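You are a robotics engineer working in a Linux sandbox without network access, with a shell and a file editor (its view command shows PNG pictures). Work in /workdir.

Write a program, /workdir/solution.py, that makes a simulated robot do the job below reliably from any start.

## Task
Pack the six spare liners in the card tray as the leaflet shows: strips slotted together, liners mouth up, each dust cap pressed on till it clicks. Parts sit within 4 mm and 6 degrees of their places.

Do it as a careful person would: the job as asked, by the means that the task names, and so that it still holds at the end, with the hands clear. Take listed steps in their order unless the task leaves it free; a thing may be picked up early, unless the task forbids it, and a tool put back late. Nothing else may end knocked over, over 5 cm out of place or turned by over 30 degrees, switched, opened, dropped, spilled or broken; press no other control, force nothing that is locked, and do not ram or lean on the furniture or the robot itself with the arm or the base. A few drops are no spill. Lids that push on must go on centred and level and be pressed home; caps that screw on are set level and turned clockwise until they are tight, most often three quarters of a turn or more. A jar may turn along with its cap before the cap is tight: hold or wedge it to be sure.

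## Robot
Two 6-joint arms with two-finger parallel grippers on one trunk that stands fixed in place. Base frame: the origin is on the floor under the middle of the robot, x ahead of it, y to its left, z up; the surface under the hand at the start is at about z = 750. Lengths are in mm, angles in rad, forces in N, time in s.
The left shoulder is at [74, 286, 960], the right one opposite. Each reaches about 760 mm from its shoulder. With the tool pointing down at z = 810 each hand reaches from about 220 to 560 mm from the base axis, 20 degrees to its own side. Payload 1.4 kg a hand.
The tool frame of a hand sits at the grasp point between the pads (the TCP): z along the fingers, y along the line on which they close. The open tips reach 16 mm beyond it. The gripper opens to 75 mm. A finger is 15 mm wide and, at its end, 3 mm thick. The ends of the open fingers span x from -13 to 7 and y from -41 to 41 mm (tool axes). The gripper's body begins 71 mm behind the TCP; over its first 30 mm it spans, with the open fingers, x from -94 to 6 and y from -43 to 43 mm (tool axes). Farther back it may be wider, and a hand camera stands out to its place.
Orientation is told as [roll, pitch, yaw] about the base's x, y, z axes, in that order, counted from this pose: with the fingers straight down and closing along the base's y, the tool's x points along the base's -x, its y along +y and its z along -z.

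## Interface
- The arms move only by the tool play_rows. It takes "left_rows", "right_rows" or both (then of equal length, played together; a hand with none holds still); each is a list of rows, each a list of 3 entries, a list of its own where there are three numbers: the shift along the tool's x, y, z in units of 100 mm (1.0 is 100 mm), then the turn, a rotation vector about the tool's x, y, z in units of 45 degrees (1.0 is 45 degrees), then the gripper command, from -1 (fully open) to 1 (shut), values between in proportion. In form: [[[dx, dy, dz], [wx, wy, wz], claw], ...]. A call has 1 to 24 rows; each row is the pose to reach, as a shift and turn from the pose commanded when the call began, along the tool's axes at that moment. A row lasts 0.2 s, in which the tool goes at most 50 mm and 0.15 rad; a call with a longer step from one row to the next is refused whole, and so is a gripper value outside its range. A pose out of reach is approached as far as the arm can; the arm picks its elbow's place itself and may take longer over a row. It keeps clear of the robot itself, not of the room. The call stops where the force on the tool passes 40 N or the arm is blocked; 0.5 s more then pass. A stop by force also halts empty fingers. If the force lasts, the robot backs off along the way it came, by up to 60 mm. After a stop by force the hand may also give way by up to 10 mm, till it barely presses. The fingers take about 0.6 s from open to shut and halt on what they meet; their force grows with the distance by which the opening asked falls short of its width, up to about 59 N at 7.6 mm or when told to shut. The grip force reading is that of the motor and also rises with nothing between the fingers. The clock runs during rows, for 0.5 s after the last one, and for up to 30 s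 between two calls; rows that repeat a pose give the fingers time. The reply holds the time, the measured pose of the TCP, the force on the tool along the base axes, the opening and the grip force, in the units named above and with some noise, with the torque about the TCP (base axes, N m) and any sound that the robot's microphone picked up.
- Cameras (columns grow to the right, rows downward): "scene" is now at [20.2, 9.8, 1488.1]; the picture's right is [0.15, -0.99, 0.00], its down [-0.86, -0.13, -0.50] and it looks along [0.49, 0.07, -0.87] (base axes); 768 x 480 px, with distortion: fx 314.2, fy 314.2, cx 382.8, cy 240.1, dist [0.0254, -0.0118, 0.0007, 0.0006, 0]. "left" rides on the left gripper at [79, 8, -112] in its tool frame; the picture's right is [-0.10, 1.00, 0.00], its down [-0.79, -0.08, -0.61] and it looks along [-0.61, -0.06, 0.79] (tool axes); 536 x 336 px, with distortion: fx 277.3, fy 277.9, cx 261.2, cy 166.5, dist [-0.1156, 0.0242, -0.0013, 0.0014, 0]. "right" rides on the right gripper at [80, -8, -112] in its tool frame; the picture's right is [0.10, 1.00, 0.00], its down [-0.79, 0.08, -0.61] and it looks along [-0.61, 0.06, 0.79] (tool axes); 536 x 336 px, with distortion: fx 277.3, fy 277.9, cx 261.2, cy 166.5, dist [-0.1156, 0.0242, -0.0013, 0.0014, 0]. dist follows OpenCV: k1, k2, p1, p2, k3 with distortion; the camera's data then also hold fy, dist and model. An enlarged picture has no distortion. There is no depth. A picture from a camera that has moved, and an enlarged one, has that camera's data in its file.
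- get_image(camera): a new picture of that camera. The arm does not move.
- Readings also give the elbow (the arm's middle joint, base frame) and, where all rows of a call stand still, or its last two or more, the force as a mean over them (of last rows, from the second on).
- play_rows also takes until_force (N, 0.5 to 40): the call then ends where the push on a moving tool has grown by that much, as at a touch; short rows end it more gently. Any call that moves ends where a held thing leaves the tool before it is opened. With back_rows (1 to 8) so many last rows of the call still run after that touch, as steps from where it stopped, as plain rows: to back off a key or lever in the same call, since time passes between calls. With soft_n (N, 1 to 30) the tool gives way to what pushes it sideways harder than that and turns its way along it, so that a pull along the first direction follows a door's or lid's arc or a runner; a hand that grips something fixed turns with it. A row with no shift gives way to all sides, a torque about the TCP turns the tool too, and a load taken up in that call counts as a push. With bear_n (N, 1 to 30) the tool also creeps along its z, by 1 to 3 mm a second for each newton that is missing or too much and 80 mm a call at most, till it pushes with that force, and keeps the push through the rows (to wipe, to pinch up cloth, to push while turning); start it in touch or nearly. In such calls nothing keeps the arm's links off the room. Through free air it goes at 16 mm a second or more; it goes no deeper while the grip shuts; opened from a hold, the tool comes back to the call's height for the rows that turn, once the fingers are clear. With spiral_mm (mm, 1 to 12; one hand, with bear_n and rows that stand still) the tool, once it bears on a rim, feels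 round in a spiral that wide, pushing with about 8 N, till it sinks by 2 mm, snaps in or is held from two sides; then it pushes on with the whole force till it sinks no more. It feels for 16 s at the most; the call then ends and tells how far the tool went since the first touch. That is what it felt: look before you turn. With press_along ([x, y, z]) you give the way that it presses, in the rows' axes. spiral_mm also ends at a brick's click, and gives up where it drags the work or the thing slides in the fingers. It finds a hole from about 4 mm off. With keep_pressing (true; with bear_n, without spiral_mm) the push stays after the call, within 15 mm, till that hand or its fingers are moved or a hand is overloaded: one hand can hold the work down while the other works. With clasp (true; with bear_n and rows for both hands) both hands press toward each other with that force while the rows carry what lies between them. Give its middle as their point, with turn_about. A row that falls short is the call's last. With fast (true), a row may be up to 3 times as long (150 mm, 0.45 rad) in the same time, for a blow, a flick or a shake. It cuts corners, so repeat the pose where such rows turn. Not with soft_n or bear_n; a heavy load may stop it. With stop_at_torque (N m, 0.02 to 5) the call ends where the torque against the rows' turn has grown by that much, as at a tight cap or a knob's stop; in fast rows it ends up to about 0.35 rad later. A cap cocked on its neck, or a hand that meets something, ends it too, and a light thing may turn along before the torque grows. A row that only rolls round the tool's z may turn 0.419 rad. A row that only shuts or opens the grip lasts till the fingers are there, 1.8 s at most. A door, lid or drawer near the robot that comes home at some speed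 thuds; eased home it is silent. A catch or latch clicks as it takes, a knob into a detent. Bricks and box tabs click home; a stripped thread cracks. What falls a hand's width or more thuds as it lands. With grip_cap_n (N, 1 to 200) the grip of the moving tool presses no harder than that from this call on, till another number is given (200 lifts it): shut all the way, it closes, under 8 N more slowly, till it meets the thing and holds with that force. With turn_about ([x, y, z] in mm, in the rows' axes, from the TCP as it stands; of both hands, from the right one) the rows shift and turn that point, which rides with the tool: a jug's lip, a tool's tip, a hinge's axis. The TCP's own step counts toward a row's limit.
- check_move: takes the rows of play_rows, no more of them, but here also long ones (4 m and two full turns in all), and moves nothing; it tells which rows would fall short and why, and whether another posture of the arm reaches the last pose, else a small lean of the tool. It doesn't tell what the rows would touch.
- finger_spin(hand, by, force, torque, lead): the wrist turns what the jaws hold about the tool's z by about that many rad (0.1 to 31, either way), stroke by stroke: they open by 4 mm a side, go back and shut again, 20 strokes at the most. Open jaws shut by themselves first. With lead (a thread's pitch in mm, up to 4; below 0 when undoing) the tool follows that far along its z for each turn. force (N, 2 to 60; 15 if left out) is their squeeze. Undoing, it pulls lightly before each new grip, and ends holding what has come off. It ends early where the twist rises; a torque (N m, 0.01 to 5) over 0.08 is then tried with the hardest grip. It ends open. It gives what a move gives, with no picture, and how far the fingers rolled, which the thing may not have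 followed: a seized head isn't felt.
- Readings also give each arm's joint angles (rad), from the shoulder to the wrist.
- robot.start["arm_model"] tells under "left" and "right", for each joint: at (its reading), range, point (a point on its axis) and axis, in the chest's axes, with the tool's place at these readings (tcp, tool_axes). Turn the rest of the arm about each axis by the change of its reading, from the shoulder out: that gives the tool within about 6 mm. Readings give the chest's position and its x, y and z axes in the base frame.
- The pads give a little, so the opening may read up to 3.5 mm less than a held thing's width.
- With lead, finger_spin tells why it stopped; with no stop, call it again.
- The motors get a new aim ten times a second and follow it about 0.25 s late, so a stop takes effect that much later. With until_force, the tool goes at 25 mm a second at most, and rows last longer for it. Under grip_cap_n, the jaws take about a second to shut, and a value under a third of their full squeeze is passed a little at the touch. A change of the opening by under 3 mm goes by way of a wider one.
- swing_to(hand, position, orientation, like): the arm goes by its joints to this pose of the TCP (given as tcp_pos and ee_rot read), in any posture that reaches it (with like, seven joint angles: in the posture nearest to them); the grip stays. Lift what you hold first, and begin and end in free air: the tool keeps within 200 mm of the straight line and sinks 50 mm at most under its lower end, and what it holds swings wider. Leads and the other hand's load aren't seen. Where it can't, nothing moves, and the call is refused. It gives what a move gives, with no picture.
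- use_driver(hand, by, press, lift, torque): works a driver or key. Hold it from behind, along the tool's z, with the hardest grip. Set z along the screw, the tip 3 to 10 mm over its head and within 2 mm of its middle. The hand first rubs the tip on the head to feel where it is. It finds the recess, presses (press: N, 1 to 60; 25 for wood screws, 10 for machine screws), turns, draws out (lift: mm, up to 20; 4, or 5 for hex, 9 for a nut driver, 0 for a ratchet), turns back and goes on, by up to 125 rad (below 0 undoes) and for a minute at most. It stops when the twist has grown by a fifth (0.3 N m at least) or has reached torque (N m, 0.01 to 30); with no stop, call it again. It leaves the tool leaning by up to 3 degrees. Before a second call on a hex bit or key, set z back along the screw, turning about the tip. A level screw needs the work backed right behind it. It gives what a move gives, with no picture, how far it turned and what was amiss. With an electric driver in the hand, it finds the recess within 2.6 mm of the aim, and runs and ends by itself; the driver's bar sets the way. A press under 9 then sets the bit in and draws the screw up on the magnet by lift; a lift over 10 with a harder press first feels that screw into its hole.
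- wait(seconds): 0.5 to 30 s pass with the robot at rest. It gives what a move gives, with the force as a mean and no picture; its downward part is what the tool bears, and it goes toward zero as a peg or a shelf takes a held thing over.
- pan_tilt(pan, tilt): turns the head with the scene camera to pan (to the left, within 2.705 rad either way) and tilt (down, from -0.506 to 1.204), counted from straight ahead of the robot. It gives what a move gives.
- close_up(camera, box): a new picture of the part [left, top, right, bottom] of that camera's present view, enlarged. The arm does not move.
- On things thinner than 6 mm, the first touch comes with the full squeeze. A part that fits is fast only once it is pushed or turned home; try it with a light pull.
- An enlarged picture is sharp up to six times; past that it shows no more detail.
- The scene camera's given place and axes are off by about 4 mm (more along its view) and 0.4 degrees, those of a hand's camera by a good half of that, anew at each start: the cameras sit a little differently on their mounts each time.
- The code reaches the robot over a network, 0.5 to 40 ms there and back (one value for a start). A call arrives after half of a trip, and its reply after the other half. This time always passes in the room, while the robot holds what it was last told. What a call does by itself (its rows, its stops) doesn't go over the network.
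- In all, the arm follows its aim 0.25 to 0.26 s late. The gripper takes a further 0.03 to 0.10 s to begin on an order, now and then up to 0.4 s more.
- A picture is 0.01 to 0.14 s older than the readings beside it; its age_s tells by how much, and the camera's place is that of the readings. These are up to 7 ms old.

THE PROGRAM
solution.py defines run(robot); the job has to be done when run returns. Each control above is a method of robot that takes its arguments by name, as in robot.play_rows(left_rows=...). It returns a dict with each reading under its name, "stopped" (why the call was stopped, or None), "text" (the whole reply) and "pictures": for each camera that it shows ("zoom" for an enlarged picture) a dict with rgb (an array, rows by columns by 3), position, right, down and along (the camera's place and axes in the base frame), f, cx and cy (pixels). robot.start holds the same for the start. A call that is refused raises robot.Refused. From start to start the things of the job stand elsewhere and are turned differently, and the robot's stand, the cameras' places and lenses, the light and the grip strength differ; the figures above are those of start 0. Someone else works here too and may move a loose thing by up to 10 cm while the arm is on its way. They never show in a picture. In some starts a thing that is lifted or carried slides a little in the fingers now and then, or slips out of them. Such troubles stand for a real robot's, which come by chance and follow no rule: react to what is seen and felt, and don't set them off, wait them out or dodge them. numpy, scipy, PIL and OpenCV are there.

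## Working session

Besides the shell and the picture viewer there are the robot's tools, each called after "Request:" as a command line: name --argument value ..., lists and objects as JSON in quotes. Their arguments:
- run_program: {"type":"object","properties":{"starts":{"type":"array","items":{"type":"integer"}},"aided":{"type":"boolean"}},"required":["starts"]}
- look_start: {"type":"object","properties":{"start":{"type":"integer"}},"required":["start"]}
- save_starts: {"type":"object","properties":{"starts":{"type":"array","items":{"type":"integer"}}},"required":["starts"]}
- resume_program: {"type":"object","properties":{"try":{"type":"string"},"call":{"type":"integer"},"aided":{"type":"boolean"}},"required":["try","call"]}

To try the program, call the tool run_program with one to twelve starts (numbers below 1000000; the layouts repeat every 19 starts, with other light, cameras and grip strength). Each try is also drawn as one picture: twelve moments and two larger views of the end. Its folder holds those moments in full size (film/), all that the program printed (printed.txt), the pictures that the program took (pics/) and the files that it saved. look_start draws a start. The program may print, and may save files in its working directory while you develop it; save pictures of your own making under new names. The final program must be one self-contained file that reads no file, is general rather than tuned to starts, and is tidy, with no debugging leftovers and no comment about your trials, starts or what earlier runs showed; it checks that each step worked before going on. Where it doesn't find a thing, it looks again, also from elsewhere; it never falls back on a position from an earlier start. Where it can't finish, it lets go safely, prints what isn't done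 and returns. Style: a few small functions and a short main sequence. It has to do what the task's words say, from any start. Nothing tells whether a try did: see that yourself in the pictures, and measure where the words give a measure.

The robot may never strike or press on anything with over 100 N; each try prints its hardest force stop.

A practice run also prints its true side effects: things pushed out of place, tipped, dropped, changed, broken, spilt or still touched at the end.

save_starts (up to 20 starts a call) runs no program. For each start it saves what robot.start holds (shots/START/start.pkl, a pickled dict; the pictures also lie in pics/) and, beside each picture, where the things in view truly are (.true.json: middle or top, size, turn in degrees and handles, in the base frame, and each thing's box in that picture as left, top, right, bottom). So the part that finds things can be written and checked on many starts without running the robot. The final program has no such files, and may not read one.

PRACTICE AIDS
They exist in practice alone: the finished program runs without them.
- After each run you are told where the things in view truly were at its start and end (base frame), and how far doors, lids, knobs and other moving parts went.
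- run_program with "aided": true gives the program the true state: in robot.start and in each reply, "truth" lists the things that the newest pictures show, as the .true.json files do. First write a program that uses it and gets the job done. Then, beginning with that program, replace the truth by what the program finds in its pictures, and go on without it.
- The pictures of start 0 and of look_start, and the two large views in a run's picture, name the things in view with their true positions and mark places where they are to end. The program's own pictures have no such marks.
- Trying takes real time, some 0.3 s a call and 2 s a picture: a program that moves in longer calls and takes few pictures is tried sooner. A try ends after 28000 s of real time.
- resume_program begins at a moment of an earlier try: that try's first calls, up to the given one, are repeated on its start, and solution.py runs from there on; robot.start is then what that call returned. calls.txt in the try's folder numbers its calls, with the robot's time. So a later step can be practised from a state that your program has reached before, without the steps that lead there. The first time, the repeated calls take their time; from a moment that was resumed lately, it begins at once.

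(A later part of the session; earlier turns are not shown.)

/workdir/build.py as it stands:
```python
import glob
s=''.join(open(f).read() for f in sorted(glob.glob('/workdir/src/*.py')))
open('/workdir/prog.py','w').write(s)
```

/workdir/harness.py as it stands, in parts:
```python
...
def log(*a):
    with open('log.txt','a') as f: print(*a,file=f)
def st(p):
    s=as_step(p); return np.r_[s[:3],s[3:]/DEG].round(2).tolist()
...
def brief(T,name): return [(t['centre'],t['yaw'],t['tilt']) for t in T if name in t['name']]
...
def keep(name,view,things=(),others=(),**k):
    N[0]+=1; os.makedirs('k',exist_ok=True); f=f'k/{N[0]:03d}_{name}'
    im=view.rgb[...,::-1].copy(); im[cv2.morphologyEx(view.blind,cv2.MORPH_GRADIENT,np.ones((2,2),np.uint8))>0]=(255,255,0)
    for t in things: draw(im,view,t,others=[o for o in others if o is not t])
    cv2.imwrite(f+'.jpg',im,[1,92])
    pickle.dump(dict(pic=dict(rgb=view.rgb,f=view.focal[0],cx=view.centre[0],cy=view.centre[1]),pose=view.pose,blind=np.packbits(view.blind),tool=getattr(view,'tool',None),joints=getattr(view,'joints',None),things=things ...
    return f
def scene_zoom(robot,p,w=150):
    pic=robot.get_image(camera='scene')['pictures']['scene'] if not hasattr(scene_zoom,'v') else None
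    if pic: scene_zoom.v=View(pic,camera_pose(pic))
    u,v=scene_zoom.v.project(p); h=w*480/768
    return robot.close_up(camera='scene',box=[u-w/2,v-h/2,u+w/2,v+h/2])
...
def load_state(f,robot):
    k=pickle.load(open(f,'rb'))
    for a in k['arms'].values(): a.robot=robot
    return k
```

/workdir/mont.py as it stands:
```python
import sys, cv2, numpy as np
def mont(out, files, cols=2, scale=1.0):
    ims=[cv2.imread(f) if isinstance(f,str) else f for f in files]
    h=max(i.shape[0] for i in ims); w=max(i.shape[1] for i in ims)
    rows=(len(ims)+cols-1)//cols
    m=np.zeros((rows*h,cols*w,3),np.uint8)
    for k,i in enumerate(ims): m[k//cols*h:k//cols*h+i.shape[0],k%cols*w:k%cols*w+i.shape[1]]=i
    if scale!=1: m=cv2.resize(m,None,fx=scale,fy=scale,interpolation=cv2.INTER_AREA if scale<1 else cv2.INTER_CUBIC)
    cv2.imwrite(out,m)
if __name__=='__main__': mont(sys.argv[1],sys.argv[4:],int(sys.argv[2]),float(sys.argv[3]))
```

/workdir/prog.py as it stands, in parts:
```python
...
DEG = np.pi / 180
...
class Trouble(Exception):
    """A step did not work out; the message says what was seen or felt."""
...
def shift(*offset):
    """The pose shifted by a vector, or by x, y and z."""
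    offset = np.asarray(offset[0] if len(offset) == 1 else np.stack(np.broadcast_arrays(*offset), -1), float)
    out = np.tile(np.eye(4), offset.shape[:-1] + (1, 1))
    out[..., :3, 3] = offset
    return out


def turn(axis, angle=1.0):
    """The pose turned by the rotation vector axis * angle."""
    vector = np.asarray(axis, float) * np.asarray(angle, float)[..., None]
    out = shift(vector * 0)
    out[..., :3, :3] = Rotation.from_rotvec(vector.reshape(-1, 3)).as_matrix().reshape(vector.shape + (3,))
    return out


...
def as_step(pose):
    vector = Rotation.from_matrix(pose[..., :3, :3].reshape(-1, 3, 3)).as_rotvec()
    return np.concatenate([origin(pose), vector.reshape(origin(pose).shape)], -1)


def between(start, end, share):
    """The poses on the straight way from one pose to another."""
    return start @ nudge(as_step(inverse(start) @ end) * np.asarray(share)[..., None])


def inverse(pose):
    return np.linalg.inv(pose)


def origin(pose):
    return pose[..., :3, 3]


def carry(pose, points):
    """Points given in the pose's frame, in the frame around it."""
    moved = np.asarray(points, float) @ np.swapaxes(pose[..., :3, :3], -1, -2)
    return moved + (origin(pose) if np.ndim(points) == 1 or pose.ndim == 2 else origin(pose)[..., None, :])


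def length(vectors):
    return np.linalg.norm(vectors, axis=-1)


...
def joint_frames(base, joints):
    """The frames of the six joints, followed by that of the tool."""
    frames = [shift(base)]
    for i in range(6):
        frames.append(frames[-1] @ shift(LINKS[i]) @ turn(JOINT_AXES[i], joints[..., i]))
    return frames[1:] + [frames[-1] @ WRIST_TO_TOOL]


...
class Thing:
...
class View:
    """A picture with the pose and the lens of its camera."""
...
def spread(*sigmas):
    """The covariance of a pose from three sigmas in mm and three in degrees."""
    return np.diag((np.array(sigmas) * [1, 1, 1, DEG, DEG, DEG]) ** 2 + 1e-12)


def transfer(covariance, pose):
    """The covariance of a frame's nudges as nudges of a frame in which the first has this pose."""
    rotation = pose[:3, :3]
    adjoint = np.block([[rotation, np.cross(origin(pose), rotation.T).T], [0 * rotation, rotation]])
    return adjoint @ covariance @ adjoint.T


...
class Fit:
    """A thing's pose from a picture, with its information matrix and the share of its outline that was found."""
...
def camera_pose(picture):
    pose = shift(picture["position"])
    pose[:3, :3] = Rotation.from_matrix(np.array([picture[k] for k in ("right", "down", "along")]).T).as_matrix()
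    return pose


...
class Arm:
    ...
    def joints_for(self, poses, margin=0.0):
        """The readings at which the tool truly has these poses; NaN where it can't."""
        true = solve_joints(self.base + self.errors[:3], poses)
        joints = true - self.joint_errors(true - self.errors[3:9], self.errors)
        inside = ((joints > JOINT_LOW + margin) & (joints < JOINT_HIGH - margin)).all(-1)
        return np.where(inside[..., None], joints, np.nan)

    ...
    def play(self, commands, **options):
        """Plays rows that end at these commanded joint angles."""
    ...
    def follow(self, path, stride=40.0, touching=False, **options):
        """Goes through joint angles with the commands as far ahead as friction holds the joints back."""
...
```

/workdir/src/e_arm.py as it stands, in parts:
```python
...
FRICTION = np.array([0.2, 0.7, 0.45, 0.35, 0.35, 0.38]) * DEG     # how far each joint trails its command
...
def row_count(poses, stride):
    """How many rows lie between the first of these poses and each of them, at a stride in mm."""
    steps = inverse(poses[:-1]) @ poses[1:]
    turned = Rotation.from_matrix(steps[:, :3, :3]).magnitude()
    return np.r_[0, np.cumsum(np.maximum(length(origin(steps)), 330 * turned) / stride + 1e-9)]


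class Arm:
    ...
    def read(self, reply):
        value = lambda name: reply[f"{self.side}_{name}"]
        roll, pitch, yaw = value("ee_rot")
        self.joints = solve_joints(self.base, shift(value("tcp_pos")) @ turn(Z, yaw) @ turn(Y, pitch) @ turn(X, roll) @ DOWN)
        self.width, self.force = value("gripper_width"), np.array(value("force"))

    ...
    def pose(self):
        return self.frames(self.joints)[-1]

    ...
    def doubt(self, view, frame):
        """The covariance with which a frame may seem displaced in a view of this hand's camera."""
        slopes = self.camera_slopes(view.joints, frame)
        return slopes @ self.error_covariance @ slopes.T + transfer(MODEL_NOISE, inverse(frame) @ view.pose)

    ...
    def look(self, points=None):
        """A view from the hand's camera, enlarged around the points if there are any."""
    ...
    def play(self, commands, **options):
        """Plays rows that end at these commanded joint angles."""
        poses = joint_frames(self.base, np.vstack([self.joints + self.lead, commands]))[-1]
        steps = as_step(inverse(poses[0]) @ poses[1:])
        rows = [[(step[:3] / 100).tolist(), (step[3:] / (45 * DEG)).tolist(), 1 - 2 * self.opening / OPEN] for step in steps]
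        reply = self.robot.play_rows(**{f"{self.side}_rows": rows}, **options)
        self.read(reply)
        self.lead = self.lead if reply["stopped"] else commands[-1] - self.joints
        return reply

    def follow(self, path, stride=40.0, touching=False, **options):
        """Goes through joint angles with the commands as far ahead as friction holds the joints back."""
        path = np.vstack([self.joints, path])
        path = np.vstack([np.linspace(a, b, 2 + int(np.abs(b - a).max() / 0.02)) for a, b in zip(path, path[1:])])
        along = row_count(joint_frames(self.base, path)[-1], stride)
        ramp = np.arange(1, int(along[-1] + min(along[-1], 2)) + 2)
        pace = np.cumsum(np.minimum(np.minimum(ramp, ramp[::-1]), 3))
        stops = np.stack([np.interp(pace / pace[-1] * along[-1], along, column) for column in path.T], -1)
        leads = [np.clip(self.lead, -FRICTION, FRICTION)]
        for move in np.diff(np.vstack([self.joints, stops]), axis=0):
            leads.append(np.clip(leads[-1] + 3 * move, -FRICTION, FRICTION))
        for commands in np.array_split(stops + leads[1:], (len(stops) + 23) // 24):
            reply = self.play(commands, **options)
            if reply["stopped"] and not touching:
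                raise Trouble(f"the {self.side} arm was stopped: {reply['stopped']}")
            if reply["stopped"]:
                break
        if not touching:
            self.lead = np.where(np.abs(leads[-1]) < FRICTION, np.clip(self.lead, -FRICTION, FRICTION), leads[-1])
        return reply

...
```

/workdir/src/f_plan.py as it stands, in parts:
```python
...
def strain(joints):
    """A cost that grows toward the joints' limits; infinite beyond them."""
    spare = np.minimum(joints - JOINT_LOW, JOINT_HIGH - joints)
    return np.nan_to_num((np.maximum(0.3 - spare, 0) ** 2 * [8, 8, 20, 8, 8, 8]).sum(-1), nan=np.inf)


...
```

View /workdir/v/a.png

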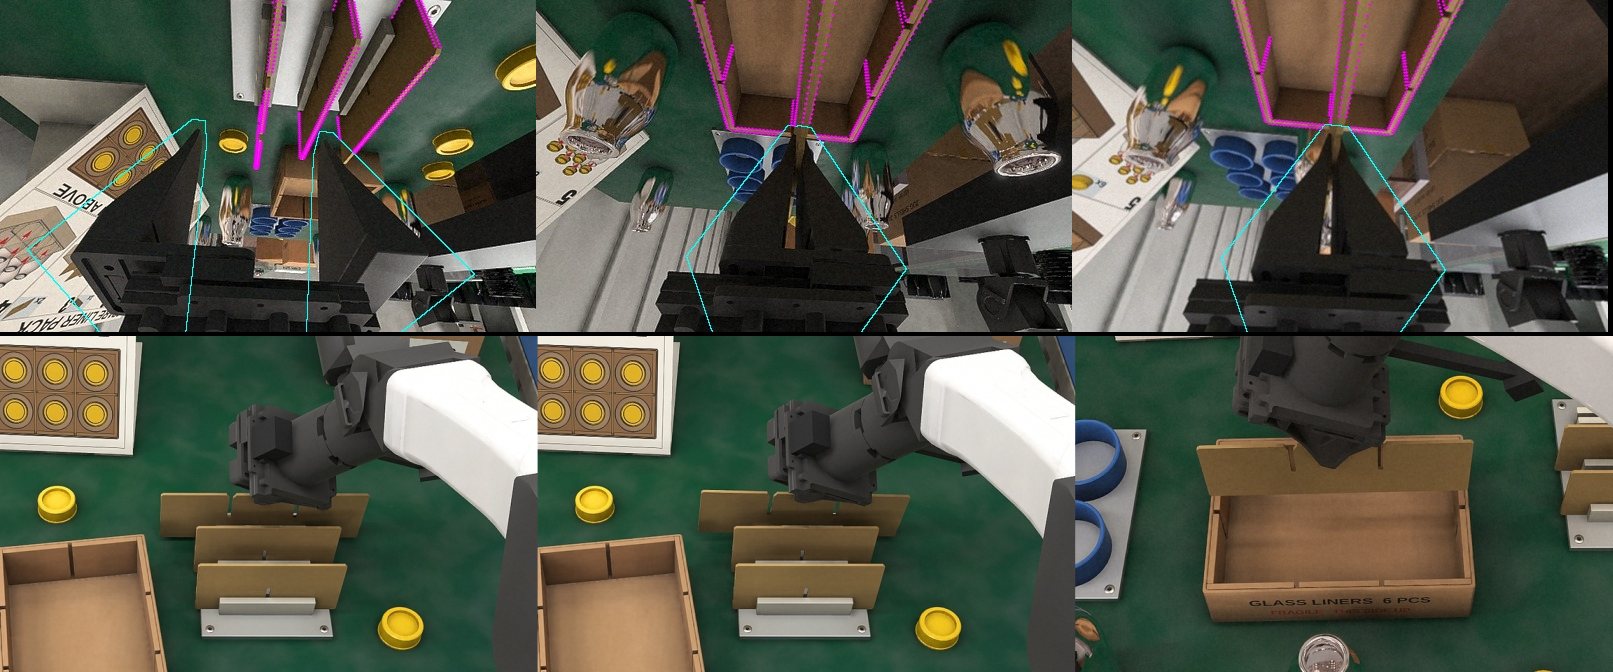

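```bash
cd /workdir && tail -2 runs/012_start8/calls.txt; cat > solution.py <<'E'
import sys; sys.path.insert(0,'/workdir')
from harness import *
def run(robot):
    k=load_state('/workdir/runs/012_start8/above.pkl',robot); a=k['arms']['right']; c=k['c']
    P=shift(560,-220,850)@turn(Z,-np.pi/2)@c.holding; q=a.joints_for(P); log(q)
    a.follow([q+[0,-.2,0,0,0,0],q]); a.follow([q-0.04]); a.follow([q],10)
    def go(d,n):
        c0=a.joints+a.lead; j0=a.joints; r=a.play(np.linspace(c0,c0+np.array(d)*DEG,n+1)[1:]); log(np.round(d,2).tolist(),n,'->',((a.joints-j0)/DEG).round(2).tolist(),'lead',(a.lead/DEG).round(2).tolist(),r['time'])
    for j in (1,2,3):
        for d in (.4,.4,-.4,-.4,-.4,-.4,-.4,.4,.4,.4,.4): go(np.eye(6)[j]*d,4)
    for i in range(3): go(np.zeros(6),2)
E
```

```text
38 66.6 s close_up
39 68.0 s wait
```

Request:
resume_program --try "012_start8" --call 39 --aided true

```text
start 8: the program ran to its end; ended at 122 s after 39 calls; force stops 0; side effects: lt long is still touched; picture: runs/013_start8/film.png
truly, at the start (base frame, mm): brown card tray middle [410.0, 13.0, 777.0], turned 90.0 degrees; long card strip middle [610.0, -220.0, 789.0], turned -90.0 degrees; short card strip middle [520.0, -220.0, 789.0], turned -90.0 degrees; short card strip middle [565.0, -220.0, 789.0], turned -90.0 degrees; spare glass liner middle [353.0, 362.0, 812.0], turned -102.0 degrees; spare glass liner middle [565.0, 89.0, 812.0], turned 97.0 degrees; spare glass liner middle [423.0, 167.0, 812.0], turned 7.0 degrees; spare glass liner middle [382.0, 273.0, 812.0], turned 32.0 degrees; spare glass liner middle [401.0, 508.0, 812.0], turned -144.0 degrees; spare glass liner middle [720.0, 402.0, 812.0], turned 153.0 degrees; yellow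 dust cap middle [433.0, -138.0, 758.0], turned 37.0 degrees; yellow dust cap middle [529.0, -103.0, 758.0], turned 48.0 degrees; yellow dust cap middle [435.0, -403.0, 758.0], turned -114.0 degrees; yellow dust cap middle [548.0, -13.0, 758.0], turned 38.0 degrees; yellow dust cap middle [712.0, -196.0, 758.0], turned 92.0 degrees; yellow dust cap middle [325.0, -200.0, 758.0], turned -7.0 degrees
truly, at the end (base frame, mm): brown card tray middle [410.0, 13.0, 777.0], turned 90.0 degrees; long card strip middle [551.0, -217.0, 868.0], turned -90.0 degrees; short card strip middle [520.0, -220.0, 789.0], turned -90.0 degrees; short card strip middle [565.0, -220.0, 789.0], turned -90.0 degrees; spare glass liner middle [353.0, 362.0, 812.0], turned -102.0 degrees; spare glass liner middle [565.0, 89.0, 812.0], turned 97.0 degrees; spare glass liner middle [423.0, 167.0, 812.0], turned 7.0 degrees; spare glass liner middle [382.0, 273.0, 812.0], turned 32.0 degrees; spare glass liner middle [401.0, 508.0, 812.0], turned -144.0 degrees; spare glass liner middle [720.0, 402.0, 812.0], turned 153.0 degrees; yellow dust cap middle [433.0, -138.0, 758.0], turned 37.0 degrees; yellow dust cap middle [529.0, -103.0, 758.0], turned 48.0 degrees; yellow dust cap middle [435.0, -403.0, 758.0], turned -114.0 degrees; yellow dust cap middle [548.0, -13.0, 758.0], turned 38.0 degrees; yellow dust cap middle [712.0, -196.0, 758.0], turned 92.0 degrees; yellow dust cap middle [325.0, -200.0, 758.0], turned -7.0 degrees
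```

```bash
cd /workdir && cat runs/013*/log.txt
```

```text
[ 0.1  1.  -1.1  1.5  0.5 -1.4]
[0.0, 0.4, 0.0, 0.0, 0.0, 0.0] 4 -> [0.01, 0.5, -0.68, -0.1, -0.03, 0.39] lead [0.19, 0.6, 1.13, 0.45, 0.38, -0.01] 75.5
[0.0, 0.4, 0.0, 0.0, 0.0, 0.0] 4 -> [0.05, 0.25, 0.57, -0.01, -0.02, 0.03] lead [0.14, 0.75, 0.57, 0.45, 0.4, -0.05] 76.9
[-0.0, -0.4, -0.0, -0.0, -0.0, -0.0] 4 -> [-0.03, 0.29, -0.67, 0.24, 0.1, -0.07] lead [0.17, 0.06, 1.23, 0.21, 0.3, 0.02] 78.3
[-0.0, -0.4, -0.0, -0.0, -0.0, -0.0] 4 -> [-0.01, -0.65, 2.09, -0.67, -0.02, -0.0] lead [0.18, 0.31, -0.86, 0.88, 0.32, 0.02] 79.7
[-0.0, -0.4, -0.0, -0.0, -0.0, -0.0] 4 -> [-0.01, -0.24, -2.53, 0.55, -0.04, 0.03] lead [0.19, 0.15, 1.67, 0.33, 0.35, -0.01] 81.0
[-0.0, -0.4, -0.0, -0.0, -0.0, -0.0] 4 -> [-0.02, 0.14, 0.57, 0.17, 0.16, -0.06] lead [0.2, -0.39, 1.1, 0.16, 0.19, 0.05] 82.4
[-0.0, -0.4, -0.0, -0.0, -0.0, -0.0] 4 -> [0.01, -0.13, -0.77, 0.06, 0.02, 0.03] lead [0.2, -0.66, 1.87, 0.09, 0.17, 0.02] 83.7
[0.0, 0.4, 0.0, 0.0, 0.0, 0.0] 4 -> [0.02, -0.31, 2.11, -0.34, -0.0, 0.07] lead [0.18, 0.05, -0.23, 0.43, 0.18, -0.05] 85.1
[0.0, 0.4, 0.0, 0.0, 0.0, 0.0] 4 -> [-0.01, -0.0, -0.04, 0.11, 0.01, -0.04] lead [0.19, 0.45, -0.19, 0.32, 0.17, -0.01] 86.4
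[0.0, 0.4, 0.0, 0.0, 0.0, 0.0] 4 -> [0.01, 0.2, -0.15, -0.05, -0.0, 0.01] lead [0.18, 0.66, -0.04, 0.37, 0.17, -0.01] 87.8
[0.0, 0.4, 0.0, 0.0, 0.0, 0.0] 4 -> [-0.0, 0.05, 0.39, -0.37, 0.01, -0.03] lead [0.18, 1.0, -0.43, 0.75, 0.16, 0.02] 89.1
[0.0, 0.0, 0.4, 0.0, 0.0, 0.0] 4 -> [-0.03, 0.49, -0.64, 0.24, 0.01, 0.03] lead [0.22, 0.52, 0.61, 0.51, 0.15, -0.01] 90.5
[0.0, 0.0, 0.4, 0.0, 0.0, 0.0] 4 -> [0.05, 0.07, 1.85, -0.1, -0.1, -0.0] lead [0.16, 0.45, -0.84, 0.61, 0.25, -0.01] 91.8
[-0.0, -0.0, -0.4, -0.0, -0.0, -0.0] 4 -> [0.0, 0.54, -4.09, 0.75, 0.04, -0.05] lead [0.16, -0.09, 2.85, -0.14, 0.21, 0.05] 93.2
[-0.0, -0.0, -0.4, -0.0, -0.0, -0.0] 4 -> [-0.01, -0.61, 3.25, -0.86, 0.17, 0.09] lead [0.17, 0.51, -0.8, 0.72, 0.04, -0.04] 94.6
[-0.0, -0.0, -0.4, -0.0, -0.0, -0.0] 4 -> [0.05, -0.0, -2.12, 0.05, 0.03, 0.03] lead [0.12, 0.52, 0.92, 0.67, 0.01, -0.07] 95.9
[-0.0, -0.0, -0.4, -0.0, -0.0, -0.0] 4 -> [-0.0, 0.31, -0.58, 0.27, 0.0, -0.0] lead [0.12, 0.21, 1.1, 0.4, 0.01, -0.07] 97.3
[-0.0, -0.0, -0.4, -0.0, -0.0, -0.0] 4 -> [0.04, 0.17, -1.27, 0.12, 0.01, 0.03] lead [0.08, 0.04, 1.97, 0.28, 0.01, -0.1] 98.8
[0.0, 0.0, 0.4, 0.0, 0.0, 0.0] 4 -> [-0.06, 0.0, 2.57, -0.08, -0.05, -0.08] lead [0.14, 0.04, -0.21, 0.36, 0.06, -0.01] 100.2
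[0.0, 0.0, 0.4, 0.0, 0.0, 0.0] 4 -> [-0.06, -0.02, 0.55, 0.15, 0.09, -0.07] lead [0.21, 0.05, -0.36, 0.21, -0.03, 0.06] 101.5
[0.0, 0.0, 0.4, 0.0, 0.0, 0.0] 4 -> [0.1, -0.12, 0.12, -0.13, 0.04, 0.04] lead [0.11, 0.17, -0.08, 0.34, -0.07, 0.01] 102.9
[0.0, 0.0, 0.4, 0.0, 0.0, 0.0] 4 -> [0.06, -0.07, -0.15, -0.06, -0.09, 0.08] lead [0.05, 0.25, 0.47, 0.4, 0.02, -0.07] 104.2
[0.0, 0.0, 0.0, 0.4, 0.0, 0.0] 4 -> [-0.05, -0.02, 0.16, 0.15, 0.04, -0.07] lead [0.1, 0.26, 0.31, 0.65, -0.01, 0.0] 105.6
[0.0, 0.0, 0.0, 0.4, 0.0, 0.0] 4 -> [0.02, -0.39, 1.84, -0.0, 0.03, -0.03] lead [0.08, 0.66, -1.53, 1.05, -0.04, 0.03] 106.9
[-0.0, -0.0, -0.0, -0.4, -0.0, -0.0] 4 -> [0.06, -0.28, -0.69, -0.24, -0.11, 0.1] lead [0.02, 0.94, -0.84, 0.9, 0.07, -0.07] 108.3
[-0.0, -0.0, -0.0, -0.4, -0.0, -0.0] 4 -> [-0.09, 1.02, -2.51, 0.37, 0.08, -0.03] lead [0.11, -0.08, 1.67, 0.13, -0.01, -0.04] 109.6
[-0.0, -0.0, -0.0, -0.4, -0.0, -0.0] 4 -> [0.03, 0.01, -0.77, -0.23, -0.0, -0.08] lead [0.08, -0.09, 2.44, -0.05, -0.01, 0.04] 111.0
[-0.0, -0.0, -0.0, -0.4, -0.0, -0.0] 4 -> [-0.12, 0.31, -0.01, 0.12, 0.05, -0.05] lead [0.21, -0.4, 2.44, -0.57, -0.06, 0.1] 112.6
[-0.0, -0.0, -0.0, -0.4, -0.0, -0.0] 4 -> [0.13, 0.22, 0.1, -0.3, -0.11, 0.11] lead [0.07, -0.62, 2.34, -0.66, 0.05, -0.02] 114.0
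[0.0, 0.0, 0.0, 0.4, 0.0, 0.0] 4 -> [0.05, -0.4, 0.71, -0.14, 0.02, 0.07] lead [0.02, -0.21, 1.63, -0.12, 0.03, -0.09] 115.3
[0.0, 0.0, 0.0, 0.4, 0.0, 0.0] 4 -> [-0.03, 0.39, 0.58, 0.54, 0.02, -0.06] lead [0.05, -0.6, 1.05, -0.26, 0.01, -0.03] 116.7
[0.0, 0.0, 0.0, 0.4, 0.0, 0.0] 4 -> [-0.11, -0.61, 1.75, -0.42, 0.1, -0.02] lead [0.16, 0.01, -0.7, 0.56, -0.09, -0.01] 118.0
[0.0, 0.0, 0.0, 0.4, 0.0, 0.0] 4 -> [0.13, 0.13, -1.27, 0.43, -0.04, -0.02] lead [0.03, -0.12, 0.57, 0.53, -0.05, 0.01] 119.3
[0.0, 0.0, 0.0, 0.0, 0.0, 0.0] 2 -> [-0.01, -0.22, 0.48, -0.31, -0.0, 0.12] lead [0.04, 0.1, 0.09, 0.84, -0.05, -0.11] 120.3
[0.0, 0.0, 0.0, 0.0, 0.0, 0.0] 2 -> [0.01, -0.06, 0.09, -0.04, -0.0, 0.01] lead [0.03, 0.16, 0.0, 0.87, -0.05, -0.13] 121.2
[0.0, 0.0, 0.0, 0.0, 0.0, 0.0] 2 -> [0.0, 0.0, 0.0, 0.0, 0.0, 0.0] lead [0.03, 0.16, 0.0, 0.87, -0.05, -0.13] 122.2
```

```bash
cd /workdir && python3 - <<'E'
s=open('/workdir/src/e_arm.py').read()
i=s.index('    def follow(self'); 
s=s[:i]+'''    def drive(self, stops, touching=False, **options):
        """Plays a row for each of these joint angles, with the command as far ahead as friction holds the joint back."""
        leads = [np.clip(self.lead, -FRICTION, FRICTION)]
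        for move in np.diff(np.vstack([self.joints, stops]), axis=0):
            leads.append(np.clip(leads[-1] + 1.5 * move, -FRICTION, FRICTION))
        for commands in np.array_split(stops + leads[1:], (len(stops) + 23) // 24):
            reply = self.play(commands, **options)
            if reply["stopped"]:
                raise Trouble(f"the {self.side} arm was stopped: {reply['stopped']}")
        if not touching:
            self.lead = np.where(np.abs(leads[-1]) < FRICTION, np.clip(self.lead, -FRICTION, FRICTION), leads[-1])
        return reply

    def follow(self, path, stride=36.0, touching=False):
        """Goes through joint angles, easing in and out."""
        path = np.vstack([self.joints, path])
        path = np.vstack([np.linspace(a, b, 2 + int(np.abs(b - a).max() / 0.02)) for a, b in zip(path, path[1:])])
        along = row_count(joint_frames(self.base, path)[-1], stride)
        ramp = np.arange(1, int(along[-1] + min(along[-1], 2)) + 3)
        pace = np.cumsum(np.minimum(np.minimum(ramp, ramp[::-1]), 3))
        return self.drive(np.stack([np.interp(pace / pace[-1] * along[-1], along, column) for column in path.T], -1), touching)

    def reach(self, poses):
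        joints = self.joints_for(poses)
        if np.isnan(joints).any():
            raise Trouble(f"a pose is out of the {self.side} arm's reach")
        return joints

    def line_to(self, pose, stride=20.0, touching=False):
        return self.follow(self.reach(between(self.pose, pose, np.linspace(0.25, 1, 4))), stride, touching)

    def settle(self, pose, tolerance=1.5, tries=5):
        """Corrects what friction left over, in free air."""
        for _ in range(tries):
            miss = as_step(inverse(pose) @ self.pose)
            if length(miss[:3]) < tolerance and length(miss[3:]) < tolerance / 120:
                return
            self.follow([0.3 * self.joints + 0.7 * self.reach(pose)])

    def grip(self, opening, force=200):
        self.opening = float(opening)
        return self.play(np.tile(self.joints + self.lead, (4, 1)), grip_cap_n=force)
'''
s=s.replace('self.lead = self.lead if reply["stopped"]','self.lead = np.zeros(6) if reply["stopped"]')
open('/workdir/src/e_arm.py','w').write(s)
s=open('/workdir/src/f_plan.py').read()
s=s.replace('np.maximum(0.3 - spare, 0) ** 2 * [8, 8, 20, 8, 8, 8]','8 * np.maximum([0.3, 0.3, 0.55, 0.25, 0.25, 0.25] - spare, 0) ** 2')
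open('/workdir/src/f_plan.py','w').write(s)
E
python3 build.py
cat > solution.py <<'E'
import sys; sys.path.insert(0,'/workdir')
from harness import *
def run(robot):
    st_=os.getcwd().split('_')[-1]
    k=load_state(f'/workdir/runs/012_{st_}/above.pkl',robot); a=k['arms']['right']; c=k['c']; tray=k['tray']; rel=inverse(tray.pose)@c.place
    near=np.sign(carry(c.holding,(84,0,-124))[0]); rng=np.random.default_rng(0)
    for trial in range(8):
        v=a.look(); h=Thing('long strip',v.tool@a.held.pose)
        g=Fit(v,h,transfer(spread(2,1.5,2,.4,1,.4),c.holding)); h.pose=g.pose; a.held.pose=inverse(v.tool)@g.pose; G=inverse(a.held.pose)
        f=Fit(v,tray,a.doubt(v,tray.pose)*2+spread(4,4,0,0,0,2),[h]); log(trial,'held',st(c.holding@a.held.pose),round(g.support,2),'tray',st(inverse(tray.pose)@f.pose),round(f.support,2))
        D=f.pose@rel@shift(0,0,51)
        def ends(tag):
            E=carry(inverse(D)@a.pose@a.held.pose,[[near*97,0,0],[-near*97,0,0]])-[[near*97,0,0],[-near*97,0,0]]; log('   ',tag,E.ravel(),a.force)
        def poses(y1,z1,y2,z2):
            y1,z1,y2,z2=np.broadcast_arrays(y1,z1,y2,z2)
            return D@shift(-near*0.5,(y1+y2)/2,(z1+z2)/2)@turn(Z,near*(y1-y2)/194)@turn(Y,near*(z2-z1)/194)@G
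        off=rng.uniform(-1,1,2); amp=(4,6)[trial%2]; tiltmm=(8,8,0,0)[trial%4]
        P=poses(off[0],4,off[1],4+tiltmm); a.line_to(P,8); a.settle(P); ends('hover')
        t=np.arange(1,25)/24; w=amp*np.sin(4*np.pi*t)
        z=np.interp(t,[0,.3,1],[3,-2,-6])
        a.drive(a.reach(poses(off[0]+w,z,off[1]+w,z+tiltmm)),True); ends(f'p1 {amp} {tiltmm}')
        a.drive(a.reach(poses(off[0]+(0 if tiltmm else w),-6-4*t,off[1]+w,np.minimum(z,-6+tiltmm))),True); ends('p2')
        a.line_to(poses(0,-20,0,-20),4,True); ends('down')
        r=scene_zoom(robot,origin(D),170); log('   ',brief(r['truth'],'long'),brief(r['truth'],'tray'))
        a.line_to(poses(0,30,0,30),8)
E
```

```text
(no output)
```

Request:
resume_program --try "012_start8" --call 39 --aided true

```text
start 8: the program ran to its end; ended at 216 s after 70 calls; force stops 0; side effects: lt long is still touched; picture: runs/014_start8/film.png
truly, at the start (base frame, mm): brown card tray middle [410.0, 13.0, 777.0], turned 90.0 degrees; long card strip middle [610.0, -220.0, 789.0], turned -90.0 degrees; short card strip middle [520.0, -220.0, 789.0], turned -90.0 degrees; short card strip middle [565.0, -220.0, 789.0], turned -90.0 degrees; spare glass liner middle [353.0, 362.0, 812.0], turned -102.0 degrees; spare glass liner middle [565.0, 89.0, 812.0], turned 97.0 degrees; spare glass liner middle [423.0, 167.0, 812.0], turned 7.0 degrees; spare glass liner middle [382.0, 273.0, 812.0], turned 32.0 degrees; spare glass liner middle [401.0, 508.0, 812.0], turned -144.0 degrees; spare glass liner middle [720.0, 402.0, 812.0], turned 153.0 degrees; yellow dust cap middle [433.0, -138.0, 758.0], turned 37.0 degrees; yellow dust cap middle [529.0, -103.0, 758.0], turned 48.0 degrees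; yellow dust cap middle [435.0, -403.0, 758.0], turned -114.0 degrees; yellow dust cap middle [548.0, -13.0, 758.0], turned 38.0 degrees; yellow dust cap middle [712.0, -196.0, 758.0], turned 92.0 degrees; yellow dust cap middle [325.0, -200.0, 758.0], turned -7.0 degrees
truly, at the end (base frame, mm): brown card tray middle [411.0, 26.0, 777.0], turned 84.0 degrees; long card strip middle [411.0, 26.0, 867.0], turned -95.0 degrees; short card strip middle [520.0, -220.0, 789.0], turned -90.0 degrees; short card strip middle [565.0, -220.0, 789.0], turned -90.0 degrees; spare glass liner middle [353.0, 362.0, 812.0], turned -102.0 degrees; spare glass liner middle [565.0, 89.0, 812.0], turned 97.0 degrees; spare glass liner middle [423.0, 167.0, 812.0], turned 7.0 degrees; spare glass liner middle [382.0, 273.0, 812.0], turned 32.0 degrees; spare glass liner middle [401.0, 508.0, 812.0], turned -144.0 degrees; spare glass liner middle [720.0, 402.0, 812.0], turned 153.0 degrees; yellow dust cap middle [433.0, -138.0, 758.0], turned 37.0 degrees; yellow dust cap middle [529.0, -103.0, 758.0], turned 48.0 degrees; yellow dust cap middle [548.0, -13.0, 758.0], turned 38.0 degrees; yellow dust cap middle [325.0, -200.0, 758.0], turned -7.0 degrees; leaflet middle [770.0, 87.0, 883.0], turned -79.0 degrees
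```

```bash
cd /workdir && cat runs/014*/log.txt
```

```text
0 held [0.19, 0.54, 0.73, 0.31, -0.18, -0.12] 0.86 tray [-1.62, -0.98, 1.0, 0.3, 0.12, -0.03] 0.97
    hover [ 1.   0.5  5.5  1.1 -0.5 11.6] [1.1 0.8 0.1]
    p1 4 8 [-1.8  1.6 -7.6 -1.5  1.6  3.2] [-5.1 -2.2  0.1]
    p2 [ -2.1  -1.7 -12.2  -2.   -2.1  -6. ] [-1.9 -1.6  0.3]
    down [ -6.2   1.9 -14.   -6.1   2.   -7.3] [-2.3 -3.1  3. ]
    [([413.0, 20.0, 832.0], -90.0, 3)] [([410.0, 15.0, 777.0], 88.0, 0)]
1 held [0.26, 0.6, 1.13, 0.25, -0.24, -0.18] 0.82 tray [0.69, -0.2, 1.53, 0.33, 0.15, -1.1] 0.97
    hover [-0.4 -0.3  4.3 -0.2 -0.8 12.8] [2.5 1.  0.6]
    p1 6 8 [-1.2 -0.4 -3.6 -1.   0.1  4.9] [-3.8 -1.1 -0.8]
    p2 [-2.5 -0.9 -8.6 -2.4 -0.1 -2.9] [-0.5 -0.7  0.4]
    down [ -3.8  -0.9 -11.7  -3.8  -0.5  -7.1] [-4.4 -3.1  3.2]
    [([410.0, 20.0, 834.0], -92.0, 2)] [([409.0, 14.0, 777.0], 88.0, 0)]
2 held [-0.03, 0.72, -0.05, 0.12, 0.03, -0.15] 0.87 tray [0.15, 0.62, 1.8, 0.29, 0.09, -1.99] 0.97
    hover [-0.6  0.7  3.5 -0.6  1.2  3.7] [-0.6 -0.1  0.7]
    p1 4 0 [-0.7  1.3 -4.2 -0.7  3.7 -3. ] [-2.7 -1.8 -0.2]
    p2 [-2.4  4.2 -8.7 -2.4  5.4 -3.2] [-2.6 -0.6  0.4]
    down [-4.5  4.2 -9.5 -4.4  4.1 -4.5] [-1.6 -1.9  4.7]
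    [([413.0, 20.0, 833.0], -92.0, 2)] [([409.0, 16.0, 777.0], 87.0, 0)]
3 held [-0.15, 0.71, -0.55, 0.1, 0.15, -0.17] 0.86 tray [2.08, 0.56, 1.91, 0.31, 0.09, -1.98] 0.97
    hover [-0.6  0.8  4.  -0.6  0.2  4. ] [ 1.7 -0.2 -0.7]
    p1 6 0 [-1.   1.1 -5.6 -1.   1.6 -4.3] [-4.  -1.9 -1.4]
    p2 [-2.5  1.5 -9.1 -2.5  2.3 -4.1] [-5.3 -3.   0. ]
    down [ -5.8   2.8 -10.8  -5.7   1.9  -5.7] [-2.2 -1.9  5.6]
    [([412.0, 24.0, 833.0], -92.0, 2)] [([410.0, 18.0, 777.0], 87.0, 0)]
4 held [-0.23, 0.81, -0.89, 0.06, 0.22, -0.32] 0.83 tray [3.23, -0.33, 1.59, 0.31, 0.16, -2.49] 0.97
    hover [ 0.5 -0.4  3.9  0.6  1.  11.3] [ 1.1  1.8 -0.8]
    p1 4 8 [-3.4  3.3 -0.4 -3.   4.1 10.5] [-2.9 -1.2 -0.4]
    p2 [-2.6  1.1 -7.5 -2.5  2.2 -1.4] [-0.6 -0.7  1.5]
    down [ -4.6   2.5 -10.8  -4.5   3.3  -4.6] [-1.5 -2.3  2.6]
    [([413.0, 23.0, 833.0], -93.0, 3)] [([410.0, 18.0, 777.0], 87.0, 0)]
5 held [-0.33, 0.7, -1.2, 0.1, 0.3, -0.21] 0.86 tray [3.8, -0.24, 1.56, 0.28, 0.06, -2.94] 0.98
    hover [ 0.2  1.1  5.3  0.3 -0.5 13.1] [ 2.4  1.1 -0.9]
    p1 6 8 [-3.   1.6 -4.  -2.7  0.5  6.9] [-3.2 -2.3 -0.5]
    p2 [-2.9  0.5 -9.4 -2.8 -2.7 -3.6] [0.6 0.7 0.2]
    down [ -7.2   2.8 -11.5  -7.1   1.8  -5.1] [-0.7 -2.   2.2]
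    [([412.0, 26.0, 832.0], -93.0, 3)] [([409.0, 21.0, 777.0], 85.0, 0)]
6 held [-0.36, 0.86, -1.24, 0.05, 0.33, -0.42] 0.84 tray [6.98, 0.74, 1.31, 0.37, 0.09, -4.3] 0.96
    hover [ 0.6  0.7  5.2  0.6 -0.8  4.4] [ 0.7 -0.2  0.5]
    p1 4 0 [-2.   2.3 -5.2 -2.   1.8 -3.2] [-1.7 -1.9 -0.6]
    p2 [ -3.4   3.7 -10.   -3.3   2.8  -4. ] [-2.1 -0.4  0.8]
    down [ -6.6   3.9 -10.8  -6.5   2.6  -5.2] [-2.8 -2.1  3.9]
    [([412.0, 29.0, 833.0], -94.0, 3)] [([410.0, 23.0, 777.0], 85.0, 0)]
7 held [-0.45, 0.87, -1.24, 0.05, 0.42, -0.45] 0.89 tray [8.99, 0.25, 1.69, 0.31, 0.1, -4.71] 0.96
    hover [-0.2  0.3  4.4 -0.2 -1.   4.2] [-1.   0.1  0.9]
    p1 6 0 [-2.3  3.9 -5.  -2.3  3.2 -2.7] [-1.8 -1.2  0.3]
    p2 [-1.5  2.9 -9.8 -1.4  1.8 -4.5] [-2.9 -2.3 -1.4]
    down [ -6.    4.2 -10.7  -5.9   3.   -5.5] [-2.3 -3.   3.4]
    [([413.0, 30.0, 833.0], -95.0, 2)] [([411.0, 26.0, 777.0], 84.0, 0)]
```

```bash
cd /workdir && python3 - <<'E'
s=open('/workdir/solution.py').read()
s=s.replace("def poses(y1,z1,y2,z2):\n            y1,z1,y2,z2=np.broadcast_arrays(y1,z1,y2,z2)","def poses(y1,z1,y2,z2,x=0):\n            y1,z1,y2,z2,x=np.broadcast_arrays(y1,z1,y2,z2,x)")
s=s.replace("shift(-near*0.5,","shift(near*(x+ex),").replace("tiltmm=(8,8,0,0)[trial%4]","tiltmm=12; ex=(1,3,-1,4.5)[trial//2]")
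s=s.replace("[3,-2,-6]","[3,-2,-8]").replace("ends(f'p1 {amp} {tiltmm}')","ends(f'p1 {amp} {ex}')")
s=s.replace("poses(off[0]+(0 if tiltmm else w),-6-4*t,off[1]+w,np.minimum(z,-6+tiltmm))","poses(off[0],-8-4*t,off[1]+w,z,np.interp(t,[0,.2,1],[0,6,7]))").replace("poses(0,-20,0,-20)","poses(0,-22,0,-22,6)")
open('/workdir/solution.py','w').write(s)
E
```

```text
(no output)
```

Request:
resume_program --try "012_start8" --call 39 --aided true

```text
start 8: the program ran to its end; ended at 218 s after 70 calls; force stops 0; side effects: lt long is still touched; picture: runs/015_start8/film.png
truly, at the start (base frame, mm): brown card tray middle [410.0, 13.0, 777.0], turned 90.0 degrees; long card strip middle [610.0, -220.0, 789.0], turned -90.0 degrees; short card strip middle [520.0, -220.0, 789.0], turned -90.0 degrees; short card strip middle [565.0, -220.0, 789.0], turned -90.0 degrees; spare glass liner middle [353.0, 362.0, 812.0], turned -102.0 degrees; spare glass liner middle [565.0, 89.0, 812.0], turned 97.0 degrees; spare glass liner middle [423.0, 167.0, 812.0], turned 7.0 degrees; spare glass liner middle [382.0, 273.0, 812.0], turned 32.0 degrees; spare glass liner middle [401.0, 508.0, 812.0], turned -144.0 degrees; spare glass liner middle [720.0, 402.0, 812.0], turned 153.0 degrees; yellow dust cap middle [433.0, -138.0, 758.0], turned 37.0 degrees; yellow dust cap middle [529.0, -103.0, 758.0], turned 48.0 degrees; yellow dust cap middle [435.0, -403.0, 758.0], turned -114.0 degrees; yellow dust cap middle [548.0, -13.0, 758.0], turned 38.0 degrees; yellow dust cap middle [712.0, -196.0, 758.0], turned 92.0 degrees; yellow dust cap middle [325.0, -200.0, 758.0], turned -7.0 degrees
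truly, at the end (base frame, mm): brown card tray middle [412.0, -4.0, 777.0], turned 90.0 degrees; long card strip middle [414.0, -6.0, 868.0], turned -90.0 degrees; short card strip middle [520.0, -220.0, 789.0], turned -90.0 degrees; short card strip middle [565.0, -220.0, 789.0], turned -90.0 degrees; spare glass liner middle [353.0, 362.0, 812.0], turned -102.0 degrees; spare glass liner middle [565.0, 89.0, 812.0], turned 97.0 degrees; spare glass liner middle [423.0, 167.0, 812.0], turned 7.0 degrees; spare glass liner middle [382.0, 273.0, 812.0], turned 32.0 degrees; spare glass liner middle [401.0, 508.0, 812.0], turned -144.0 degrees; spare glass liner middle [720.0, 402.0, 812.0], turned 153.0 degrees; yellow dust cap middle [433.0, -138.0, 758.0], turned 37.0 degrees; yellow dust cap middle [529.0, -103.0, 758.0], turned 48.0 degrees; yellow dust cap middle [548.0, -13.0, 758.0], turned 38.0 degrees; yellow dust cap middle [325.0, -200.0, 758.0], turned -7.0 degrees; leaflet middle [770.0, 87.0, 883.0], turned -79.0 degrees
```

```bash
cd /workdir && grep -v -E 'held|hover' runs/015*/log.txt
```

```text
    p1 4 1 [-0.6  2.5 -5.8 -0.1  1.3  8.3] [-1.9 -1.5 -0.3]
    p2 [ 1.4  5.1 -6.3  1.7  3.   2.7] [-1.3  0.   2.1]
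    down [  1.9   3.7 -13.1   2.    1.7  -6.8] [-3.8 -3.8  3.6]
    [([414.0, 12.0, 833.0], -90.0, 2)] [([410.0, 9.0, 777.0], 90.0, 0)]
    p1 6 1 [-1.1  1.6 -5.2 -0.6  1.7  9. ] [-5.2 -2.6 -0.7]
    p2 [ 3.6  5.2 -8.8  3.7  4.8 -1.4] [2.4 1.4 0.8]
    down [  2.8   4.4 -12.1   2.9   4.9  -6.4] [0.5 0.6 2.7]
    [([415.0, 7.0, 833.0], -91.0, 2)] [([410.0, 4.0, 777.0], 89.0, 0)]
    p1 4 3 [ 0.4  3.5 -2.7  0.9  4.9 11.1] [-1.9 -0.2  0.6]
    p2 [ 5.6  1.7 -6.6  5.8  2.2  0.3] [-1.1 -0.6  1.3]
    down [  3.7   2.6 -12.3   3.8   1.9  -7.1] [-1.5 -1.6  3.4]
    [([413.0, 0.0, 833.0], -91.0, 2)] [([411.0, 2.0, 777.0], 90.0, 0)]
    p1 6 3 [ 2.3  1.5 -4.5  2.8  1.8  9.1] [-0.8 -0.2 -0.3]
    p2 [ 6.1  4.1 -5.6  6.3  2.6  2.2] [-1.7 -1.6  2. ]
    down [ 6.5  4.1 -6.6  6.6  5.  -3.2] [-1.6 -0.5  5.7]
    [([414.0, -1.0, 839.0], -90.0, 2)] [([411.0, 2.0, 777.0], 89.0, 0)]
    p1 4 -1 [-1.4  0.9 -6.3 -1.   1.5  6.6] [-5.1 -3.   0.2]
    p2 [ 4.4  0.9 -9.7  4.5  1.8 -4.5] [-1.6 -0.9  1. ]
    down [  1.3   3.9 -12.2   1.4   4.2  -6.4] [-1.  -2.   4.5]
    [([414.0, 2.0, 833.0], -91.0, 2)] [([413.0, 2.0, 777.0], 90.0, 0)]
    p1 6 -1 [-2.6  2.1 -6.3 -2.1  0.7  7.1] [-2.8 -2.3 -1.7]
    p2 [  3.    3.6 -10.4   3.    1.7  -4.6] [-3.3 -2.5  0.1]
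    down [  0.1   5.  -11.9   0.2   4.3  -5.8] [-1.8 -1.3  4.3]
    [([417.0, 2.0, 834.0], -90.0, 2)] [([412.0, -3.0, 777.0], 90.0, 0)]
    p1 4 4.5 [ 4.3  2.2 -5.2  4.8  0.7  7.9] [-3.  -1.8  0. ]
    p2 [ 7.2  3.4 -5.4  7.3  1.1  2. ] [ 0.3 -0.5  2.6]
    down [ 7.8  4.  -7.1  7.8  3.8 -5.2] [-3.4 -1.9  6.3]
    [([416.0, -8.0, 837.0], -91.0, 2)] [([412.0, -4.0, 777.0], 90.0, 0)]
    p1 6 4.5 [ 3.7  3.8 -4.4  4.1  2.7  8.8] [-3.  -1.1 -0.9]
    p2 [ 8.   3.6 -5.4  8.1  3.5  1.1] [1.2 0.9 2.1]
    down [ 9.2  4.4 -6.8  9.2  5.9 -3.7] [0.5 0.8 6.8]
    [([415.0, -9.0, 838.0], -91.0, 2)] [([412.0, -4.0, 777.0], 90.0, 0)]
```

```bash
cd /workdir && python3 - <<'E'
s=open('/workdir/solution.py').read()
open('/workdir/exp_strip.py','w').write(s)
i=s.index("        off=rng")
s=s[:i].replace('range(8)','range(1)')+'''        ex=3.5; P=poses(-4,4,-4,16); a.line_to(P,8); a.settle(P); ends('hover')
        for y,z in [(-4,1),(-4,-2),(-4,-5),(-2,-5),(0,-5),(2,-5),(4,-5),(6,-5),(3,-5),(0,-5),(-3,-5),(-6,-5)]:
            a.drive(a.reach(between(P,poses(y,z,y,z+12),[.3,.7,1])),True); P=poses(y,z,y,z+12); ends(f'{y} {z}')
            r=scene_zoom(robot,carry(D,X*near*97),60); z=r['pictures']['zoom']; keep('s',View(z,camera_pose(z))); log('         ',brief(r['truth'],'long'),brief(r['truth'],'tray'),(a.lead/DEG))
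'''
open('/workdir/solution.py','w').write(s)
E
```

```text
(no output)
```

Request:
resume_program --try "012_start8" --call 39 --aided true

```text
start 8: the program ran to its end; ended at 86 s after 29 calls; force stops 0; side effects: lt long is still touched; picture: runs/016_start8/film.png
truly, at the start (base frame, mm): brown card tray middle [410.0, 13.0, 777.0], turned 90.0 degrees; long card strip middle [610.0, -220.0, 789.0], turned -90.0 degrees; short card strip middle [520.0, -220.0, 789.0], turned -90.0 degrees; short card strip middle [565.0, -220.0, 789.0], turned -90.0 degrees; spare glass liner middle [353.0, 362.0, 812.0], turned -102.0 degrees; spare glass liner middle [565.0, 89.0, 812.0], turned 97.0 degrees; spare glass liner middle [423.0, 167.0, 812.0], turned 7.0 degrees; spare glass liner middle [382.0, 273.0, 812.0], turned 32.0 degrees; spare glass liner middle [401.0, 508.0, 812.0], turned -144.0 degrees; spare glass liner middle [720.0, 402.0, 812.0], turned 153.0 degrees; yellow dust cap middle [433.0, -138.0, 758.0], turned 37.0 degrees; yellow dust cap middle [529.0, -103.0, 758.0], turned 48.0 degrees; yellow dust cap middle [435.0, -403.0, 758.0], turned -114.0 degrees; yellow dust cap middle [548.0, -13.0, 758.0], turned 38.0 degrees; yellow dust cap middle [712.0, -196.0, 758.0], turned 92.0 degrees; yellow dust cap middle [325.0, -200.0, 758.0], turned -7.0 degrees
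truly, at the end (base frame, mm): brown card tray middle [410.0, 13.0, 777.0], turned 89.0 degrees; long card strip middle [408.0, 9.0, 843.0], turned -90.0 degrees; short card strip middle [520.0, -220.0, 789.0], turned -90.0 degrees; short card strip middle [565.0, -220.0, 789.0], turned -90.0 degrees; spare glass liner middle [353.0, 362.0, 812.0], turned -102.0 degrees; spare glass liner middle [565.0, 89.0, 812.0], turned 97.0 degrees; spare glass liner middle [423.0, 167.0, 812.0], turned 7.0 degrees; spare glass liner middle [382.0, 273.0, 812.0], turned 32.0 degrees; spare glass liner middle [401.0, 508.0, 812.0], turned -144.0 degrees; spare glass liner middle [720.0, 402.0, 812.0], turned 153.0 degrees; yellow dust cap middle [433.0, -138.0, 758.0], turned 37.0 degrees; yellow dust cap middle [529.0, -103.0, 758.0], turned 48.0 degrees; yellow dust cap middle [548.0, -13.0, 758.0], turned 38.0 degrees; yellow dust cap middle [325.0, -200.0, 758.0], turned -7.0 degrees; leaflet middle [770.0, 87.0, 883.0], turned -79.0 degrees
```

```bash
cd /workdir && cat runs/016*/log.txt; python3 mont.py v/a.png 4 0.5 runs/016*/k/*.jpg
```

```text
0 held [0.18, 0.55, 0.7, 0.31, -0.17, -0.13] 0.86 tray [-1.59, -0.98, 0.98, 0.3, 0.1, -0.04] 0.97
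    hover [ 3.2 -2.8  4.4  3.6 -3.6 17.1] [ 1.   0.9 -0.5]
    -4 1 [ 0.8 -3.1  2.6  1.2 -3.7 16.1] [-1.2 -1.7 -1. ]
          [([407.0, 11.0, 851.0], -90.0, 4)] [([410.0, 13.0, 777.0], 90.0, 0)] [-0.1  0.2  0.1  0.1 -0.1  0.3]
    -4 -2 [ 2.6 -3.   0.6  3.  -2.9 13.3] [-0.7  0.1  0.8]
          [([407.0, 11.0, 849.0], -90.0, 4)] [([410.0, 13.0, 777.0], 90.0, 0)] [-0.2  0.9  0.7 -0.5 -0.3  0.2]
    -4 -5 [ 3.1 -3.8 -1.9  3.5 -3.4 10.9] [ 0.7 -0.2  0.7]
          [([406.0, 11.0, 847.0], -90.0, 4)] [([410.0, 13.0, 777.0], 90.0, 0)] [-0.   1.1  0.6 -0.6 -0.5  0.1]
    -2 -5 [ 2.7 -2.  -4.   3.1 -1.9  8.8] [ 0.6  0.1 -0.1]
          [([407.0, 11.0, 844.0], -90.0, 4)] [([410.0, 13.0, 777.0], 90.0, 0)] [-0.2  1.  -0.4  0.2 -0.3 -0.3]
    0 -5 [ 3.4 -0.9 -4.3  3.9 -0.4  8.5] [-2.1 -1.  -0.6]
          [([409.0, 10.0, 844.0], -91.0, 4)] [([410.0, 13.0, 777.0], 90.0, 0)] [-0.2  1.2 -1.1  0.9 -0.3 -0.6]
    2 -5 [ 2.1  3.6 -2.6  2.5  2.8  9.9] [-3.7 -1.7 -1. ]
          [([412.0, 12.0, 846.0], -90.0, 4)] [([410.0, 13.0, 777.0], 90.0, 0)] [-0.3  0.9 -0.2  0.3 -0.2 -0.2]
    4 -5 [ 1.9  4.4 -2.7  2.3  4.   9.6] [-0.4  0.3  0.9]
          [([413.0, 12.0, 846.0], -90.0, 4)] [([410.0, 13.0, 777.0], 90.0, 0)] [-0.3  0.9 -0.2  0.2  0.1 -0.2]
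    6 -5 [ 3.   5.3 -3.5  3.4  5.3  8.8] [-2.7 -1.5 -0.1]
          [([415.0, 11.0, 845.0], -90.0, 4)] [([410.0, 13.0, 777.0], 90.0, 0)] [-0.3  1.1 -0.8  0.5  0.3 -0.5]
    3 -5 [ 1.6  3.3 -4.4  2.   2.7  7.7] [3.7 3.1 3.2]
          [([414.0, 11.0, 843.0], -90.0, 4)] [([410.0, 13.0, 777.0], 90.0, 0)] [-0.1  0.   0.7 -0.2  0.3 -0.1]
    0 -5 [ 2.1  3.3 -3.9  2.5  2.7  9.2] [2.6 1.9 1.6]
          [([413.0, 10.0, 844.0], -90.0, 4)] [([410.0, 13.0, 777.0], 90.0, 0)] [ 0.1 -0.6  0.6 -0.   0.3  0.5]
    -3 -5 [ 1.9  1.8 -4.   2.4  0.8  9.7] [2.5 1.1 0. ]
          [([412.0, 10.0, 844.0], -90.0, 5)] [([410.0, 13.0, 777.0], 90.0, 0)] [ 0.4 -0.6  0.6  0.4  0.1  0.8]
    -6 -5 [ 2.6 -2.6 -4.7  3.  -3.   7.9] [6.1 2.6 0.7]
          [([408.0, 9.0, 843.0], -90.0, 4)] [([410.0, 13.0, 777.0], 90.0, 0)] [ 0.3 -0.7  0.6  0.3  0.1  0.6]
```

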